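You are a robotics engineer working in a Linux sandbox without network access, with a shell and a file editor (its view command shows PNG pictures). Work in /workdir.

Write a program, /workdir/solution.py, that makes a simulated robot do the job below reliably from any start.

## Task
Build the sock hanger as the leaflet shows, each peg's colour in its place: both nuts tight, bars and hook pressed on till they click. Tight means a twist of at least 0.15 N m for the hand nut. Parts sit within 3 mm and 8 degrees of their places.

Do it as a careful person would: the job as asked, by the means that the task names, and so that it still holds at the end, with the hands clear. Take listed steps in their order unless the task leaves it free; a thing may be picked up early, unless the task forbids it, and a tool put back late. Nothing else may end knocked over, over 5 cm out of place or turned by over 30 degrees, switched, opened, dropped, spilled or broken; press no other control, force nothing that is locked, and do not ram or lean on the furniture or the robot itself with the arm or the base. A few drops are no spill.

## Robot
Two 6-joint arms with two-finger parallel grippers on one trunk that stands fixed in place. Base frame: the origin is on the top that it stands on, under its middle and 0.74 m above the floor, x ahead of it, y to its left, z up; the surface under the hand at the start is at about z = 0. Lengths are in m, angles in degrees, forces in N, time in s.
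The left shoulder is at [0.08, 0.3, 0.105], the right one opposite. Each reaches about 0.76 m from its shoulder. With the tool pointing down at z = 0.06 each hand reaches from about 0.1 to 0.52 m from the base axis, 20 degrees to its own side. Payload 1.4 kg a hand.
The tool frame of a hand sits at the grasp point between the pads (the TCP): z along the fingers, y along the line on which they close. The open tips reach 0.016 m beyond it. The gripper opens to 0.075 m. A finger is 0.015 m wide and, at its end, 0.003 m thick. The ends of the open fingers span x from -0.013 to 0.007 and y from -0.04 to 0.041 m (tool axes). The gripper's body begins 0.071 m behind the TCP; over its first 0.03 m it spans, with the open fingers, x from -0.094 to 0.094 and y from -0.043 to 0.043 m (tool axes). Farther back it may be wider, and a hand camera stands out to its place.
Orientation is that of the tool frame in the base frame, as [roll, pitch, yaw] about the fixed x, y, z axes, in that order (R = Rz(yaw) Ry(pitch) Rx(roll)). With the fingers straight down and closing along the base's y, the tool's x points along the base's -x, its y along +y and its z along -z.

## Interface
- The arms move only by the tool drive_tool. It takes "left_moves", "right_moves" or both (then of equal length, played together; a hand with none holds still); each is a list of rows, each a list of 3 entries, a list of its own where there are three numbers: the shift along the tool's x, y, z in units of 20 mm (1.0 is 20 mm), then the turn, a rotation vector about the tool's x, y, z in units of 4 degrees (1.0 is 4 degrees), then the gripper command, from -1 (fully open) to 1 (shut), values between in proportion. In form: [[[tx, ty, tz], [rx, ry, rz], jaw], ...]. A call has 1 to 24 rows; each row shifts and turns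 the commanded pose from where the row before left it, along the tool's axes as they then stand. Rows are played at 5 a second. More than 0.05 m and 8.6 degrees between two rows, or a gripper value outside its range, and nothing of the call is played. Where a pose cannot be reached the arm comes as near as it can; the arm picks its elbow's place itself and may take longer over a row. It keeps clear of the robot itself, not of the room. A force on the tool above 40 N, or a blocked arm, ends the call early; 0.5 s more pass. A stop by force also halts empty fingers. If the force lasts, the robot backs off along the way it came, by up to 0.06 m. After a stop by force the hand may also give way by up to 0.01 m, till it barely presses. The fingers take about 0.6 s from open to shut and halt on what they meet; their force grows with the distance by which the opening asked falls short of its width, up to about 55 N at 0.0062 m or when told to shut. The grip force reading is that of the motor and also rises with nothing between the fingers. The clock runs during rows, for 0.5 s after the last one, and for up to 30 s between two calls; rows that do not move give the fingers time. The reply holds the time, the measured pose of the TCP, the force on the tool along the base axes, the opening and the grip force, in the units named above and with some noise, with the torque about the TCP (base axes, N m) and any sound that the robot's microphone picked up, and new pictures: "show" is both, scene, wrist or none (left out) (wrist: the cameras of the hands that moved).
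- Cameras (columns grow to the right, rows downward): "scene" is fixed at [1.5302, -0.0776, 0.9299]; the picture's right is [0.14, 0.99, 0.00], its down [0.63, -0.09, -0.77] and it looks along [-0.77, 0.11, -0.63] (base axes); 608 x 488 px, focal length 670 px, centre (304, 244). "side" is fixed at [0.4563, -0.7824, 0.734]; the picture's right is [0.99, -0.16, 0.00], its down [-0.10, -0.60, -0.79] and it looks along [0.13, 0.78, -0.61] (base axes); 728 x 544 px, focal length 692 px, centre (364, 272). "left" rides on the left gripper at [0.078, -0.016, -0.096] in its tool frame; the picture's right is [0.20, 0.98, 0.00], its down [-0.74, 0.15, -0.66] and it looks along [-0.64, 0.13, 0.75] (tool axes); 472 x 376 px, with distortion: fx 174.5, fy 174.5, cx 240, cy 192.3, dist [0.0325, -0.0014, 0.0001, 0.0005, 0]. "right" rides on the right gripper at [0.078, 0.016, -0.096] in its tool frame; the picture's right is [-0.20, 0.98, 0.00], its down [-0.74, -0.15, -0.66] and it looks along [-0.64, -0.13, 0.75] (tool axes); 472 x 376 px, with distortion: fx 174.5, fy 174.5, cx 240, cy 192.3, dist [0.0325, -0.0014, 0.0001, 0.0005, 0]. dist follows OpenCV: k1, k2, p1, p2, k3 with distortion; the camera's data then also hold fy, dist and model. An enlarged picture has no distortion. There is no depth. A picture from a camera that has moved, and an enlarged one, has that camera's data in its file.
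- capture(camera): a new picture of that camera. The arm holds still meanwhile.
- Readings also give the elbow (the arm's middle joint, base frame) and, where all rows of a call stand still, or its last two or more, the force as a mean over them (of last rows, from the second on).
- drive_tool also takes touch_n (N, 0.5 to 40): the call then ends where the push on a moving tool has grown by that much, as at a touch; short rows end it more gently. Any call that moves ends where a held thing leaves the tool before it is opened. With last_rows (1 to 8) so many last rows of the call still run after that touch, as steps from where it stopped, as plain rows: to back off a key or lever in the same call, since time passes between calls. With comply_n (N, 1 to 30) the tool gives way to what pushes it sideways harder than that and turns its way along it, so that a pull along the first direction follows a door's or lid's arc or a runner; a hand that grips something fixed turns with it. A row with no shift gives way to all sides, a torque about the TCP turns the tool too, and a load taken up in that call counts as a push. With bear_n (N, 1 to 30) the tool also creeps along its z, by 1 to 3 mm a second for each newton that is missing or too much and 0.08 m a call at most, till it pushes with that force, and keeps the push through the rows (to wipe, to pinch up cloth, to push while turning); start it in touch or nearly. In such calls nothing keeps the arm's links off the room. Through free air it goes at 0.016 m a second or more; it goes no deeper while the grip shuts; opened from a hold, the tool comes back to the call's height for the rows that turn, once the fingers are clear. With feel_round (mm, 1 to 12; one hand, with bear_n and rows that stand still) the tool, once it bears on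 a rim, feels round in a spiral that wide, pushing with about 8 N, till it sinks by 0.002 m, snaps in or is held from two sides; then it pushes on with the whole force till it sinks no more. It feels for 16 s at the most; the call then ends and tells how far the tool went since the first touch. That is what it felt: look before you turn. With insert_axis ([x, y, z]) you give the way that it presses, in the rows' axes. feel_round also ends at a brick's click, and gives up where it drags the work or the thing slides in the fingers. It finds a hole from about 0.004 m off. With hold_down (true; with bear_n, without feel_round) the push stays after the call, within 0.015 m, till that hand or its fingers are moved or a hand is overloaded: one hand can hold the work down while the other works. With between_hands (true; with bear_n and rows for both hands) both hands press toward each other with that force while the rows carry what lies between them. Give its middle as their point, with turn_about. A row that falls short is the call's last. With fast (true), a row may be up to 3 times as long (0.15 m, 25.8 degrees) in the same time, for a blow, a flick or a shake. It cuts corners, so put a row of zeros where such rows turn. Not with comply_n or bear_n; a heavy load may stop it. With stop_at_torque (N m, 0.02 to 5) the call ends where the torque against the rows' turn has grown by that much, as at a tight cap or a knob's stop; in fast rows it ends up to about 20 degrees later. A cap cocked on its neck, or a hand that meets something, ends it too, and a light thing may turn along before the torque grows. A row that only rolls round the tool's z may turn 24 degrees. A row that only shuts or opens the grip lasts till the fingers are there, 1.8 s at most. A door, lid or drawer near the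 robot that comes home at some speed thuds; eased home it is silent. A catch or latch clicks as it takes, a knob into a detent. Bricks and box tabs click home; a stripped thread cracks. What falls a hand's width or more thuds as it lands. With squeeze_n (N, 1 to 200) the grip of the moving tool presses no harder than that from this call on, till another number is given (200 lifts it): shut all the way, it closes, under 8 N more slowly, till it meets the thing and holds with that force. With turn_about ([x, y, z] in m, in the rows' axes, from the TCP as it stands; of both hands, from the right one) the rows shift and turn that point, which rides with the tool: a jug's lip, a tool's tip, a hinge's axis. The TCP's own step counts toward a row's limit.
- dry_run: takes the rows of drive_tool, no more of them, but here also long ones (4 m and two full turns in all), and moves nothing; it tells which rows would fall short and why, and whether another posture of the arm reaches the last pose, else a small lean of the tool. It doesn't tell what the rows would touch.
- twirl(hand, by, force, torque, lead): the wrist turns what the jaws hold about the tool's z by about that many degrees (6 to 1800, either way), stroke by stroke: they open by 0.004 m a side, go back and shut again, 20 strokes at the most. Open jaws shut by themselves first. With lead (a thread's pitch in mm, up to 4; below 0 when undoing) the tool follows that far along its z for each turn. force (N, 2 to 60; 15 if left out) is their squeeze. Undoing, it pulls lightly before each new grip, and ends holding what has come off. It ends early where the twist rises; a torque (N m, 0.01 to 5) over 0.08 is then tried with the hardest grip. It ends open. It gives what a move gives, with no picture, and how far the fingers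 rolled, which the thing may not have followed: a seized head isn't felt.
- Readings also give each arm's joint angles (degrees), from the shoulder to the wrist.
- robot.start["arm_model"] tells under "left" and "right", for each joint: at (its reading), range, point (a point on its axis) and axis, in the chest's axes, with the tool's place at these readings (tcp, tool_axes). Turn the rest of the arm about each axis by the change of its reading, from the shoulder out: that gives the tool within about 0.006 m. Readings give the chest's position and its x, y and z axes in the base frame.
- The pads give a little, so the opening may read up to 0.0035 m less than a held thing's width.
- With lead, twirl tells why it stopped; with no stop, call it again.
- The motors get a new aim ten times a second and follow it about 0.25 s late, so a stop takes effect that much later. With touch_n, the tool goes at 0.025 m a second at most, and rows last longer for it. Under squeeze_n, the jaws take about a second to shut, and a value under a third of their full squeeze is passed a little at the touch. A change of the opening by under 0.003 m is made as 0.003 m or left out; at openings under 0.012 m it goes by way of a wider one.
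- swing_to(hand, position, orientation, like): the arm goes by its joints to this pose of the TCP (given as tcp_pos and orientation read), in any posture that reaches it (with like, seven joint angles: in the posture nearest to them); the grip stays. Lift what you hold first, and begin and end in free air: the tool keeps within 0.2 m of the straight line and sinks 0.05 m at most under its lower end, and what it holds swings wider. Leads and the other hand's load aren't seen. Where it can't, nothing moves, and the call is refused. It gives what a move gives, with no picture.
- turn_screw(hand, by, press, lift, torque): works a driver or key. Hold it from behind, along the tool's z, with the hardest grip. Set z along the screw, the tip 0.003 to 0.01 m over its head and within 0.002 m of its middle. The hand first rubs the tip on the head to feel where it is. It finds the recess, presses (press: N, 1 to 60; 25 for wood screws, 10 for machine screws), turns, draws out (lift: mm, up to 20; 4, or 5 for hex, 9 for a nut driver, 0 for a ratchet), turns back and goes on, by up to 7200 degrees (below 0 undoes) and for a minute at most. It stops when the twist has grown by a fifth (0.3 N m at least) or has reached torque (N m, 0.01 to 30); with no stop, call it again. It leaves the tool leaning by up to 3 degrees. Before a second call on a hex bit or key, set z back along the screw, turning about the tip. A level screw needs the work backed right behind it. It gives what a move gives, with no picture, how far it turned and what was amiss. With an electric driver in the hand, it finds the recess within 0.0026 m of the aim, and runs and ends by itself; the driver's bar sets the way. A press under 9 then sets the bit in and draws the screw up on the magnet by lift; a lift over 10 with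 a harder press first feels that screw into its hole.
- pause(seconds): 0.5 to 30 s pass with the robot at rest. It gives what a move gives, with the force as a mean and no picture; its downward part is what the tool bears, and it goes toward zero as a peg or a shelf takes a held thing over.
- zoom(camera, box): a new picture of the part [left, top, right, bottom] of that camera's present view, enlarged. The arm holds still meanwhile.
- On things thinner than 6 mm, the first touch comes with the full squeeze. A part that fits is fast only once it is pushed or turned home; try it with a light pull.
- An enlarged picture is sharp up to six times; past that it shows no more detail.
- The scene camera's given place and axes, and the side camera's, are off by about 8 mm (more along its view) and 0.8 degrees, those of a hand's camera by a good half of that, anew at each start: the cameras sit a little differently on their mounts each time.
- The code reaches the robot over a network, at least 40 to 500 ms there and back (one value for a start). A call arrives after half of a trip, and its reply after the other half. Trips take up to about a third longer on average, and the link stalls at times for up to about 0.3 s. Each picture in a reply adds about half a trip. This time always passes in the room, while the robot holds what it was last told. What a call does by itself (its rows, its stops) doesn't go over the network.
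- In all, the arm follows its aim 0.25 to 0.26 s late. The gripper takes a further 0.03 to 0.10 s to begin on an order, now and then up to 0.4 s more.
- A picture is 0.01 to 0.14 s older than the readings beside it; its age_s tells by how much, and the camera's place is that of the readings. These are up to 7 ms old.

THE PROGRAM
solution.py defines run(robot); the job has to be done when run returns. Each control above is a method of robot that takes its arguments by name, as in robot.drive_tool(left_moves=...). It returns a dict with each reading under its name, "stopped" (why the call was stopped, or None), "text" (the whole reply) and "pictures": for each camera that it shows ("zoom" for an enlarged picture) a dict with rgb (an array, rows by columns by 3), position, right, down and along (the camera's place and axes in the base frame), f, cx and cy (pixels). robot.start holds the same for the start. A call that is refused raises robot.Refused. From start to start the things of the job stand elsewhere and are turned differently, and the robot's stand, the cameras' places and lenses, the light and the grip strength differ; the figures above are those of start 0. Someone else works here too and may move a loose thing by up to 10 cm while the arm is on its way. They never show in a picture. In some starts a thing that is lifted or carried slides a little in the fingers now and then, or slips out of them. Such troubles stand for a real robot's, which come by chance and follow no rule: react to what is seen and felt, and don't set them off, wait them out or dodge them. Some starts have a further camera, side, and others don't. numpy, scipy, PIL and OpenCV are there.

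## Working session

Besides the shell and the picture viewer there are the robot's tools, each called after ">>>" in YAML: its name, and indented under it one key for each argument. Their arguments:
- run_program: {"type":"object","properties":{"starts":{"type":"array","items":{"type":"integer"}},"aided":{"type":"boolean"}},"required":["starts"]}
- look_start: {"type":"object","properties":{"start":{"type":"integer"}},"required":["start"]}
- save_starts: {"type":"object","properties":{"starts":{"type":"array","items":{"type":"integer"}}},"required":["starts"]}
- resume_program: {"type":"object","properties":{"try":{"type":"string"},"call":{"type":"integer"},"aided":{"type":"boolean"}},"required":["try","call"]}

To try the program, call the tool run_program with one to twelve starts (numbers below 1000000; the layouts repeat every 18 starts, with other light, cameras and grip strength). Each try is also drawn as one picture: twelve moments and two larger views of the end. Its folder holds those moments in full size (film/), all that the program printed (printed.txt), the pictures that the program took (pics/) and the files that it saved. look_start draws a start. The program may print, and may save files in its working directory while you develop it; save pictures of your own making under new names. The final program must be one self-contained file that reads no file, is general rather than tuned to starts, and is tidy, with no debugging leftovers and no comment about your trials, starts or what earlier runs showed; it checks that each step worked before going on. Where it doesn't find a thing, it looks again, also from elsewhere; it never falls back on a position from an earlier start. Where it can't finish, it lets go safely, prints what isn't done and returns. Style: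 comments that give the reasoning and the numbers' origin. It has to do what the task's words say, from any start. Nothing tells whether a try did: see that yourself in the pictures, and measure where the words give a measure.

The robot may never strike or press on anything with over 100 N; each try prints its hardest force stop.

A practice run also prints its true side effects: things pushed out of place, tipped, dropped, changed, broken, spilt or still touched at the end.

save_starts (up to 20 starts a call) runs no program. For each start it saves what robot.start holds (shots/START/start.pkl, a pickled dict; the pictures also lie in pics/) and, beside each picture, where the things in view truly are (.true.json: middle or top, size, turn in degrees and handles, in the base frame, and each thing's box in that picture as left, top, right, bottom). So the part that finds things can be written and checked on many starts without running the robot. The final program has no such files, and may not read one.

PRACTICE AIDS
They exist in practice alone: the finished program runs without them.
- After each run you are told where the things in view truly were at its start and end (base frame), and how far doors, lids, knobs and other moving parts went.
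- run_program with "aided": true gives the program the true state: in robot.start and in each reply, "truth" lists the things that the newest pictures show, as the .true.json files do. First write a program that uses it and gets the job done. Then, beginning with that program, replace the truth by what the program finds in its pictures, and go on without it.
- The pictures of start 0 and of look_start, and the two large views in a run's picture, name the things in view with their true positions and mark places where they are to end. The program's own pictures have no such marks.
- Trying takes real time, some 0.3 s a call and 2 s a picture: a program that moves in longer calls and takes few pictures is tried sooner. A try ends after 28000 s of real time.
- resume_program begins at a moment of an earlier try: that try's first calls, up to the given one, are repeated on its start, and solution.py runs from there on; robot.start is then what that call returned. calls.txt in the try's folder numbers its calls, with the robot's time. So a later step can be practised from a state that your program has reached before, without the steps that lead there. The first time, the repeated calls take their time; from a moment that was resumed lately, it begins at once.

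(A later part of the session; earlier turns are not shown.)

>>> run_program:
  starts: [0,1,2,3,5,6,9,11,14,17]

```text
start 0: the program ran to its end; ended at 45 s after 31 calls; force stops 0; side effects: none; picture: runs/037_start0/film.png
truly, at the start (base frame, m): hanging peg middle [0.387, 0.187, 0.055], turned 135.0 degrees; hanging peg middle [0.29, 0.089, 0.055], turned 135.0 degrees; hanging peg middle [0.324, 0.185, 0.055], turned 135.0 degrees; hanging peg middle [0.42, 0.219, 0.055], turned 135.0 degrees; hanging peg middle [0.322, 0.122, 0.055], turned 135.0 degrees; hanging peg middle [0.356, 0.218, 0.055], turned 135.0 degrees; hanging peg middle [0.259, 0.12, 0.055], turned 135.0 degrees; hanging peg middle [0.355, 0.154, 0.055], turned 135.0 degrees; hanging peg middle [0.389, 0.25, 0.055], turned 135.0 degrees; hanging peg middle [0.291, 0.153, 0.055], turned 135.0 degrees; hanger post middle [0.318, 0.269, 0.038], turned -135.0 degrees; cross bar middle [0.761, -0.252, 0.027], turned 135.0 degrees; cross bar middle [0.732, -0.223, 0.027], turned 135.0 degrees; cross bar middle [0.703, -0.194, 0.027], turned 135.0 degrees; cross bar middle [0.674, -0.165, 0.027], turned 135.0 degrees; hand nut middle [0.608, 0.042, 0.019], turned 135.0 degrees
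truly, at the end (base frame, m): hanging peg middle [0.387, 0.187, 0.055], turned 135.0 degrees; hanging peg middle [0.29, 0.089, 0.055], turned 135.0 degrees; hanging peg middle [0.324, 0.185, 0.055], turned 135.0 degrees; hanging peg middle [0.42, 0.219, 0.055], turned 135.0 degrees; hanging peg middle [0.322, 0.122, 0.055], turned 135.0 degrees; hanging peg middle [0.356, 0.218, 0.055], turned 135.0 degrees; hanging peg middle [0.259, 0.12, 0.055], turned 135.0 degrees; hanging peg middle [0.355, 0.154, 0.055], turned 135.0 degrees; hanging peg middle [0.389, 0.25, 0.055], turned 135.0 degrees; hanging peg middle [0.291, 0.153, 0.055], turned 135.0 degrees; hanger post middle [0.318, 0.269, 0.038], turned -135.0 degrees; cross bar middle [0.761, -0.252, 0.027], turned 135.0 degrees; cross bar middle [0.732, -0.223, 0.027], turned 135.0 degrees; cross bar middle [0.703, -0.194, 0.027], turned 135.0 degrees; cross bar middle [0.674, -0.165, 0.027], turned 135.0 degrees; hand nut middle [0.608, 0.042, 0.019], turned 135.0 degrees
[31 29s] tray [-1.8  -0.48  0.   -0.    0.01 -0.15] ('blue', 'yellow', 'red')

start 1: the program ran to its end; ended at 95 s after 40 calls; force stops 0; side effects: none; picture: runs/037_start1/film.png
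truly, at the start (base frame, m): hanging peg middle [0.387, 0.187, 0.055], turned 135.0 degrees; hanging peg middle [0.29, 0.089, 0.055], turned 135.0 degrees; hanging peg middle [0.324, 0.185, 0.055], turned 135.0 degrees; hanging peg middle [0.42, 0.219, 0.055], turned 135.0 degrees; hanging peg middle [0.322, 0.122, 0.055], turned 135.0 degrees; hanging peg middle [0.356, 0.218, 0.055], turned 135.0 degrees; hanging peg middle [0.259, 0.12, 0.055], turned 135.0 degrees; hanging peg middle [0.355, 0.154, 0.055], turned 135.0 degrees; hanging peg middle [0.389, 0.25, 0.055], turned 135.0 degrees; hanging peg middle [0.291, 0.153, 0.055], turned 135.0 degrees; hanger post middle [0.318, 0.269, 0.038], turned -135.0 degrees; cross bar middle [0.761, -0.252, 0.027], turned 135.0 degrees; cross bar middle [0.732, -0.223, 0.027], turned 135.0 degrees; cross bar middle [0.703, -0.194, 0.027], turned 135.0 degrees; cross bar middle [0.674, -0.165, 0.027], turned 135.0 degrees; hand nut middle [0.608, 0.042, 0.019], turned 135.0 degrees
truly, at the end (base frame, m): hanging peg middle [0.387, 0.187, 0.055], turned 135.0 degrees; hanging peg middle [0.29, 0.089, 0.055], turned 135.0 degrees; hanging peg middle [0.324, 0.185, 0.055], turned 135.0 degrees; hanging peg middle [0.42, 0.219, 0.055], turned 135.0 degrees; hanging peg middle [0.322, 0.122, 0.055], turned 135.0 degrees; hanging peg middle [0.356, 0.218, 0.055], turned 135.0 degrees; hanging peg middle [0.259, 0.12, 0.055], turned 135.0 degrees; hanging peg middle [0.355, 0.154, 0.055], turned 135.0 degrees; hanging peg middle [0.389, 0.25, 0.055], turned 135.0 degrees; hanging peg middle [0.291, 0.153, 0.055], turned 135.0 degrees; hanger post middle [0.318, 0.269, 0.038], turned -135.0 degrees; cross bar middle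 [0.761, -0.252, 0.027], turned 135.0 degrees; cross bar middle [0.732, -0.223, 0.027], turned 135.0 degrees; cross bar middle [0.703, -0.194, 0.027], turned 135.0 degrees; cross bar middle [0.674, -0.165, 0.027], turned 135.0 degrees; hand nut middle [0.608, 0.042, 0.019], turned 135.0 degrees
[40 80s] tray [ 1.53 -1.84 -0.    0.   -0.   -0.31] ('blue', 'yellow', 'red')

start 2: the program ran to its end; ended at 91 s after 40 calls; force stops 0; side effects: none; picture: runs/037_start2/film.png
truly, at the start (base frame, m): hanging peg middle [0.387, 0.187, 0.055], turned 135.0 degrees; hanging peg middle [0.29, 0.089, 0.055], turned 135.0 degrees; hanging peg middle [0.324, 0.185, 0.055], turned 135.0 degrees; hanging peg middle [0.42, 0.219, 0.055], turned 135.0 degrees; hanging peg middle [0.322, 0.122, 0.055], turned 135.0 degrees; hanging peg middle [0.356, 0.218, 0.055], turned 135.0 degrees; hanging peg middle [0.259, 0.12, 0.055], turned 135.0 degrees; hanging peg middle [0.355, 0.154, 0.055], turned 135.0 degrees; hanging peg middle [0.389, 0.25, 0.055], turned 135.0 degrees; hanging peg middle [0.291, 0.153, 0.055], turned 135.0 degrees; hanger post middle [0.318, 0.269, 0.038], turned -135.0 degrees; cross bar middle [0.761, -0.252, 0.027], turned 135.0 degrees; cross bar middle [0.732, -0.223, 0.027], turned 135.0 degrees; cross bar middle [0.703, -0.194, 0.027], turned 135.0 degrees; cross bar middle [0.674, -0.165, 0.027], turned 135.0 degrees; hand nut middle [0.608, 0.042, 0.019], turned 135.0 degrees
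truly, at the end (base frame, m): hanging peg middle [0.387, 0.187, 0.055], turned 135.0 degrees; hanging peg middle [0.29, 0.089, 0.055], turned 135.0 degrees; hanging peg middle [0.324, 0.185, 0.055], turned 135.0 degrees; hanging peg middle [0.42, 0.219, 0.055], turned 135.0 degrees; hanging peg middle [0.322, 0.122, 0.055], turned 135.0 degrees; hanging peg middle [0.356, 0.218, 0.055], turned 135.0 degrees; hanging peg middle [0.259, 0.12, 0.055], turned 135.0 degrees; hanging peg middle [0.355, 0.154, 0.055], turned 135.0 degrees; hanging peg middle [0.389, 0.25, 0.055], turned 135.0 degrees; hanging peg middle [0.291, 0.153, 0.055], turned 135.0 degrees; hanger post middle [0.318, 0.269, 0.038], turned -135.0 degrees; cross bar middle [0.761, -0.252, 0.027], turned 135.0 degrees; cross bar middle [0.732, -0.223, 0.027], turned 135.0 degrees; cross bar middle [0.703, -0.194, 0.027], turned 135.0 degrees; cross bar middle [0.674, -0.165, 0.027], turned 135.0 degrees; hand nut middle [0.608, 0.042, 0.019], turned 135.0 degrees
[40 76s] tray [  1.89 -10.43  -0.     0.     0.    -1.14] ('blue', 'yellow', 'red')

start 3: the program ran to its end; ended at 45 s after 31 calls; force stops 0; side effects: none; picture: runs/037_start3/film.png
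truly, at the start (base frame, m): hanging peg middle [0.387, 0.187, 0.055], turned 135.0 degrees; hanging peg middle [0.29, 0.089, 0.055], turned 135.0 degrees; hanging peg middle [0.324, 0.185, 0.055], turned 135.0 degrees; hanging peg middle [0.42, 0.219, 0.055], turned 135.0 degrees; hanging peg middle [0.322, 0.122, 0.055], turned 135.0 degrees; hanging peg middle [0.356, 0.218, 0.055], turned 135.0 degrees; hanging peg middle [0.259, 0.12, 0.055], turned 135.0 degrees; hanging peg middle [0.355, 0.154, 0.055], turned 135.0 degrees; hanging peg middle [0.389, 0.25, 0.055], turned 135.0 degrees; hanging peg middle [0.291, 0.153, 0.055], turned 135.0 degrees; hanger post middle [0.318, 0.269, 0.038], turned -135.0 degrees; cross bar middle [0.761, -0.252, 0.027], turned 135.0 degrees; cross bar middle [0.732, -0.223, 0.027], turned 135.0 degrees; cross bar middle [0.703, -0.194, 0.027], turned 135.0 degrees; cross bar middle [0.674, -0.165, 0.027], turned 135.0 degrees; hand nut middle [0.608, 0.042, 0.019], turned 135.0 degrees
truly, at the end (base frame, m): hanging peg middle [0.387, 0.187, 0.055], turned 135.0 degrees; hanging peg middle [0.29, 0.089, 0.055], turned 135.0 degrees; hanging peg middle [0.324, 0.185, 0.055], turned 135.0 degrees; hanging peg middle [0.42, 0.219, 0.055], turned 135.0 degrees; hanging peg middle [0.322, 0.122, 0.055], turned 135.0 degrees; hanging peg middle [0.356, 0.218, 0.055], turned 135.0 degrees; hanging peg middle [0.259, 0.12, 0.055], turned 135.0 degrees; hanging peg middle [0.355, 0.154, 0.055], turned 135.0 degrees; hanging peg middle [0.389, 0.25, 0.055], turned 135.0 degrees; hanging peg middle [0.291, 0.153, 0.055], turned 135.0 degrees; hanger post middle [0.318, 0.269, 0.038], turned -135.0 degrees; cross bar middle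 [0.761, -0.252, 0.027], turned 135.0 degrees; cross bar middle [0.732, -0.223, 0.027], turned 135.0 degrees; cross bar middle [0.703, -0.194, 0.027], turned 135.0 degrees; cross bar middle [0.674, -0.165, 0.027], turned 135.0 degrees; hand nut middle [0.608, 0.042, 0.019], turned 135.0 degrees
[31 29s] tray [ 0.1  -3.67  0.   -0.    0.01 -0.5 ] ('blue', 'yellow', 'red')

start 5: the program ran to its end; ended at 44 s after 31 calls; force stops 0; side effects: none; picture: runs/037_start5/film.png
truly, at the start (base frame, m): hanging peg middle [0.387, 0.187, 0.055], turned 135.0 degrees; hanging peg middle [0.29, 0.089, 0.055], turned 135.0 degrees; hanging peg middle [0.324, 0.185, 0.055], turned 135.0 degrees; hanging peg middle [0.42, 0.219, 0.055], turned 135.0 degrees; hanging peg middle [0.322, 0.122, 0.055], turned 135.0 degrees; hanging peg middle [0.356, 0.218, 0.055], turned 135.0 degrees; hanging peg middle [0.259, 0.12, 0.055], turned 135.0 degrees; hanging peg middle [0.355, 0.154, 0.055], turned 135.0 degrees; hanging peg middle [0.389, 0.25, 0.055], turned 135.0 degrees; hanging peg middle [0.291, 0.153, 0.055], turned 135.0 degrees; hanger post middle [0.318, 0.269, 0.038], turned -135.0 degrees; cross bar middle [0.761, -0.252, 0.027], turned 135.0 degrees; cross bar middle [0.732, -0.223, 0.027], turned 135.0 degrees; cross bar middle [0.703, -0.194, 0.027], turned 135.0 degrees; cross bar middle [0.674, -0.165, 0.027], turned 135.0 degrees; hand nut middle [0.608, 0.042, 0.019], turned 135.0 degrees
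truly, at the end (base frame, m): hanging peg middle [0.387, 0.187, 0.055], turned 135.0 degrees; hanging peg middle [0.29, 0.089, 0.055], turned 135.0 degrees; hanging peg middle [0.324, 0.185, 0.055], turned 135.0 degrees; hanging peg middle [0.42, 0.219, 0.055], turned 135.0 degrees; hanging peg middle [0.322, 0.122, 0.055], turned 135.0 degrees; hanging peg middle [0.356, 0.218, 0.055], turned 135.0 degrees; hanging peg middle [0.259, 0.12, 0.055], turned 135.0 degrees; hanging peg middle [0.355, 0.154, 0.055], turned 135.0 degrees; hanging peg middle [0.389, 0.25, 0.055], turned 135.0 degrees; hanging peg middle [0.291, 0.153, 0.055], turned 135.0 degrees; hanger post middle [0.318, 0.269, 0.038], turned -135.0 degrees; cross bar middle [0.761, -0.252, 0.027], turned 135.0 degrees; cross bar middle [0.732, -0.223, 0.027], turned 135.0 degrees; cross bar middle [0.703, -0.194, 0.027], turned 135.0 degrees; cross bar middle [0.674, -0.165, 0.027], turned 135.0 degrees; hand nut middle [0.608, 0.042, 0.019], turned 135.0 degrees
[31 28s] tray [ 2.58 -8.95 -0.   -0.    0.   -1.05] ('blue', 'yellow', 'red')

start 6: the program ran to its end; ended at 92 s after 40 calls; force stops 0; side effects: none; picture: runs/037_start6/film.png
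truly, at the start (base frame, m): hanging peg middle [0.387, 0.187, 0.055], turned 135.0 degrees; hanging peg middle [0.29, 0.089, 0.055], turned 135.0 degrees; hanging peg middle [0.324, 0.185, 0.055], turned 135.0 degrees; hanging peg middle [0.42, 0.219, 0.055], turned 135.0 degrees; hanging peg middle [0.322, 0.122, 0.055], turned 135.0 degrees; hanging peg middle [0.356, 0.218, 0.055], turned 135.0 degrees; hanging peg middle [0.259, 0.12, 0.055], turned 135.0 degrees; hanging peg middle [0.355, 0.154, 0.055], turned 135.0 degrees; hanging peg middle [0.389, 0.25, 0.055], turned 135.0 degrees; hanging peg middle [0.291, 0.153, 0.055], turned 135.0 degrees; hanger post middle [0.318, 0.269, 0.038], turned -135.0 degrees; cross bar middle [0.761, -0.252, 0.027], turned 135.0 degrees; cross bar middle [0.732, -0.223, 0.027], turned 135.0 degrees; cross bar middle [0.703, -0.194, 0.027], turned 135.0 degrees; cross bar middle [0.674, -0.165, 0.027], turned 135.0 degrees; hand nut middle [0.608, 0.042, 0.019], turned 135.0 degrees
truly, at the end (base frame, m): hanging peg middle [0.387, 0.187, 0.055], turned 135.0 degrees; hanging peg middle [0.29, 0.089, 0.055], turned 135.0 degrees; hanging peg middle [0.324, 0.185, 0.055], turned 135.0 degrees; hanging peg middle [0.42, 0.219, 0.055], turned 135.0 degrees; hanging peg middle [0.322, 0.122, 0.055], turned 135.0 degrees; hanging peg middle [0.356, 0.218, 0.055], turned 135.0 degrees; hanging peg middle [0.259, 0.12, 0.055], turned 135.0 degrees; hanging peg middle [0.355, 0.154, 0.055], turned 135.0 degrees; hanging peg middle [0.389, 0.25, 0.055], turned 135.0 degrees; hanging peg middle [0.291, 0.153, 0.055], turned 135.0 degrees; hanger post middle [0.318, 0.269, 0.038], turned -135.0 degrees; cross bar middle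 [0.761, -0.252, 0.027], turned 135.0 degrees; cross bar middle [0.732, -0.223, 0.027], turned 135.0 degrees; cross bar middle [0.703, -0.194, 0.027], turned 135.0 degrees; cross bar middle [0.674, -0.165, 0.027], turned 135.0 degrees; hand nut middle [0.608, 0.042, 0.019], turned 135.0 degrees
[40 77s] tray [ 1.73 -1.97 -0.   -0.    0.   -0.29] ('blue', 'yellow', 'red')

start 9: the program ran to its end; ended at 62 s after 31 calls; force stops 0; side effects: none; picture: runs/037_start9/film.png
truly, at the start (base frame, m): hanging peg middle [0.388, 0.187, 0.055], turned 135.0 degrees; hanging peg middle [0.29, 0.089, 0.055], turned 135.0 degrees; hanging peg middle [0.324, 0.186, 0.055], turned 135.0 degrees; hanging peg middle [0.42, 0.219, 0.055], turned 135.0 degrees; hanging peg middle [0.323, 0.122, 0.055], turned 135.0 degrees; hanging peg middle [0.357, 0.218, 0.055], turned 135.0 degrees; hanging peg middle [0.259, 0.121, 0.055], turned 135.0 degrees; hanging peg middle [0.355, 0.154, 0.055], turned 135.0 degrees; hanging peg middle [0.389, 0.251, 0.055], turned 135.0 degrees; hanging peg middle [0.292, 0.153, 0.055], turned 135.0 degrees; hanger post middle [0.319, 0.269, 0.038], turned -135.0 degrees; cross bar middle [0.761, -0.252, 0.027], turned 135.0 degrees; cross bar middle [0.732, -0.223, 0.027], turned 135.0 degrees; cross bar middle [0.703, -0.194, 0.027], turned 135.0 degrees; cross bar middle [0.674, -0.165, 0.027], turned 135.0 degrees; hand nut middle [0.608, 0.043, 0.019], turned 135.0 degrees
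truly, at the end (base frame, m): hanging peg middle [0.388, 0.187, 0.055], turned 135.0 degrees; hanging peg middle [0.29, 0.089, 0.055], turned 135.0 degrees; hanging peg middle [0.324, 0.186, 0.055], turned 135.0 degrees; hanging peg middle [0.42, 0.219, 0.055], turned 135.0 degrees; hanging peg middle [0.323, 0.122, 0.055], turned 135.0 degrees; hanging peg middle [0.357, 0.218, 0.055], turned 135.0 degrees; hanging peg middle [0.259, 0.121, 0.055], turned 135.0 degrees; hanging peg middle [0.355, 0.154, 0.055], turned 135.0 degrees; hanging peg middle [0.389, 0.251, 0.055], turned 135.0 degrees; hanging peg middle [0.292, 0.153, 0.055], turned 135.0 degrees; hanger post middle [0.319, 0.269, 0.038], turned -135.0 degrees; cross bar middle [0.761, -0.252, 0.027], turned 135.0 degrees; cross bar middle [0.732, -0.223, 0.027], turned 135.0 degrees; cross bar middle [0.703, -0.194, 0.027], turned 135.0 degrees; cross bar middle [0.674, -0.165, 0.027], turned 135.0 degrees; hand nut middle [0.608, 0.043, 0.019], turned 135.0 degrees
[31 43s] tray [-22.79 -11.45  -0.    -0.     0.     0.06] ('blue', 'yellow', 'red')

start 11: the program ran to its end; ended at 49 s after 31 calls; force stops 0; side effects: none; picture: runs/037_start11/film.png
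truly, at the start (base frame, m): hanging peg middle [0.388, 0.187, 0.055], turned 135.0 degrees; hanging peg middle [0.29, 0.089, 0.055], turned 135.0 degrees; hanging peg middle [0.324, 0.185, 0.055], turned 135.0 degrees; hanging peg middle [0.42, 0.219, 0.055], turned 135.0 degrees; hanging peg middle [0.322, 0.122, 0.055], turned 135.0 degrees; hanging peg middle [0.356, 0.218, 0.055], turned 135.0 degrees; hanging peg middle [0.259, 0.12, 0.055], turned 135.0 degrees; hanging peg middle [0.355, 0.154, 0.055], turned 135.0 degrees; hanging peg middle [0.389, 0.25, 0.055], turned 135.0 degrees; hanging peg middle [0.291, 0.153, 0.055], turned 135.0 degrees; hanger post middle [0.318, 0.269, 0.038], turned -135.0 degrees; cross bar middle [0.761, -0.252, 0.027], turned 135.0 degrees; cross bar middle [0.732, -0.223, 0.027], turned 135.0 degrees; cross bar middle [0.703, -0.194, 0.027], turned 135.0 degrees; cross bar middle [0.674, -0.165, 0.027], turned 135.0 degrees; hand nut middle [0.608, 0.042, 0.019], turned 135.0 degrees
truly, at the end (base frame, m): hanging peg middle [0.388, 0.187, 0.055], turned 135.0 degrees; hanging peg middle [0.29, 0.089, 0.055], turned 135.0 degrees; hanging peg middle [0.324, 0.185, 0.055], turned 135.0 degrees; hanging peg middle [0.42, 0.219, 0.055], turned 135.0 degrees; hanging peg middle [0.322, 0.122, 0.055], turned 135.0 degrees; hanging peg middle [0.356, 0.218, 0.055], turned 135.0 degrees; hanging peg middle [0.259, 0.12, 0.055], turned 135.0 degrees; hanging peg middle [0.355, 0.154, 0.055], turned 135.0 degrees; hanging peg middle [0.389, 0.25, 0.055], turned 135.0 degrees; hanging peg middle [0.291, 0.153, 0.055], turned 135.0 degrees; hanger post middle [0.318, 0.269, 0.038], turned -135.0 degrees; cross bar middle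 [0.761, -0.252, 0.027], turned 135.0 degrees; cross bar middle [0.732, -0.223, 0.027], turned 135.0 degrees; cross bar middle [0.703, -0.194, 0.027], turned 135.0 degrees; cross bar middle [0.674, -0.165, 0.027], turned 135.0 degrees; hand nut middle [0.608, 0.042, 0.019], turned 135.0 degrees
[31 32s] tray [ 2.56 -7.39 -0.   -0.    0.   -0.82] ('blue', 'yellow', 'red')

start 14: the program ran to its end; ended at 130 s after 46 calls; force stops 0; side effects: none; picture: runs/037_start14/film.png
truly, at the start (base frame, m): hanging peg middle [0.388, 0.186, 0.055], turned 135.0 degrees; hanging peg middle [0.29, 0.089, 0.055], turned 135.0 degrees; hanging peg middle [0.324, 0.185, 0.055], turned 135.0 degrees; hanging peg middle [0.42, 0.219, 0.055], turned 135.0 degrees; hanging peg middle [0.323, 0.121, 0.055], turned 135.0 degrees; hanging peg middle [0.357, 0.217, 0.055], turned 135.0 degrees; hanging peg middle [0.259, 0.12, 0.055], turned 135.0 degrees; hanging peg middle [0.355, 0.154, 0.055], turned 135.0 degrees; hanging peg middle [0.389, 0.25, 0.055], turned 135.0 degrees; hanging peg middle [0.292, 0.152, 0.055], turned 135.0 degrees; hanger post middle [0.318, 0.269, 0.038], turned -135.0 degrees; cross bar middle [0.761, -0.252, 0.027], turned 135.0 degrees; cross bar middle [0.732, -0.223, 0.027], turned 135.0 degrees; cross bar middle [0.703, -0.194, 0.027], turned 135.0 degrees; cross bar middle [0.674, -0.165, 0.027], turned 135.0 degrees; hand nut middle [0.608, 0.042, 0.019], turned 135.0 degrees
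truly, at the end (base frame, m): hanging peg middle [0.388, 0.186, 0.055], turned 135.0 degrees; hanging peg middle [0.29, 0.089, 0.055], turned 135.0 degrees; hanging peg middle [0.324, 0.185, 0.055], turned 135.0 degrees; hanging peg middle [0.42, 0.219, 0.055], turned 135.0 degrees; hanging peg middle [0.323, 0.121, 0.055], turned 135.0 degrees; hanging peg middle [0.357, 0.217, 0.055], turned 135.0 degrees; hanging peg middle [0.259, 0.12, 0.055], turned 135.0 degrees; hanging peg middle [0.355, 0.154, 0.055], turned 135.0 degrees; hanging peg middle [0.389, 0.25, 0.055], turned 135.0 degrees; hanging peg middle [0.292, 0.152, 0.055], turned 135.0 degrees; hanger post middle [0.318, 0.269, 0.038], turned -135.0 degrees; cross bar middle [0.761, -0.252, 0.027], turned 135.0 degrees; cross bar middle [0.732, -0.223, 0.027], turned 135.0 degrees; cross bar middle [0.703, -0.194, 0.027], turned 135.0 degrees; cross bar middle [0.674, -0.165, 0.027], turned 135.0 degrees; hand nut middle [0.608, 0.042, 0.019], turned 135.0 degrees
[46 108s] tray [ 0.13 -5.62 -0.   -0.    0.   -0.67] ('blue', 'yellow', 'red')

start 17: the program ran to its end; ended at 94 s after 40 calls; force stops 0; side effects: none; picture: runs/037_start17/film.png
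truly, at the start (base frame, m): hanging peg middle [0.387, 0.187, 0.055], turned 135.0 degrees; hanging peg middle [0.29, 0.089, 0.055], turned 135.0 degrees; hanging peg middle [0.324, 0.185, 0.055], turned 135.0 degrees; hanging peg middle [0.42, 0.219, 0.055], turned 135.0 degrees; hanging peg middle [0.322, 0.122, 0.055], turned 135.0 degrees; hanging peg middle [0.356, 0.218, 0.055], turned 135.0 degrees; hanging peg middle [0.259, 0.12, 0.055], turned 135.0 degrees; hanging peg middle [0.355, 0.154, 0.055], turned 135.0 degrees; hanging peg middle [0.389, 0.25, 0.055], turned 135.0 degrees; hanging peg middle [0.291, 0.153, 0.055], turned 135.0 degrees; hanger post middle [0.318, 0.269, 0.038], turned -135.0 degrees; cross bar middle [0.761, -0.252, 0.027], turned 135.0 degrees; cross bar middle [0.732, -0.223, 0.027], turned 135.0 degrees; cross bar middle [0.703, -0.194, 0.027], turned 135.0 degrees; cross bar middle [0.674, -0.165, 0.027], turned 135.0 degrees; hand nut middle [0.608, 0.042, 0.019], turned 135.0 degrees
truly, at the end (base frame, m): hanging peg middle [0.387, 0.187, 0.055], turned 135.0 degrees; hanging peg middle [0.29, 0.089, 0.055], turned 135.0 degrees; hanging peg middle [0.324, 0.185, 0.055], turned 135.0 degrees; hanging peg middle [0.42, 0.219, 0.055], turned 135.0 degrees; hanging peg middle [0.322, 0.122, 0.055], turned 135.0 degrees; hanging peg middle [0.356, 0.218, 0.055], turned 135.0 degrees; hanging peg middle [0.259, 0.12, 0.055], turned 135.0 degrees; hanging peg middle [0.355, 0.154, 0.055], turned 135.0 degrees; hanging peg middle [0.389, 0.25, 0.055], turned 135.0 degrees; hanging peg middle [0.291, 0.153, 0.055], turned 135.0 degrees; hanger post middle [0.318, 0.269, 0.038], turned -135.0 degrees; cross bar middle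 [0.761, -0.252, 0.027], turned 135.0 degrees; cross bar middle [0.732, -0.223, 0.027], turned 135.0 degrees; cross bar middle [0.703, -0.194, 0.027], turned 135.0 degrees; cross bar middle [0.674, -0.165, 0.027], turned 135.0 degrees; hand nut middle [0.608, 0.042, 0.019], turned 135.0 degrees
[40 79s] tray [ 2.4  -3.7  -0.   -0.    0.01 -0.58] ('blue', 'yellow', 'red')
```

```bash
cd /workdir && ls && wc -l src/*
```

```text
dev
pics
runs
shots
solution.py
src
start0
view
    92 src/10_math.py
   133 src/20_shape.py
   298 src/30_vision.py
    91 src/40_kinematics.py
   132 src/50_things.py
   284 src/60_arm.py
   167 src/70_cell.py
   399 src/75_finding.py
   448 src/80_handling.py
   214 src/85_job.py
  2258 total
```

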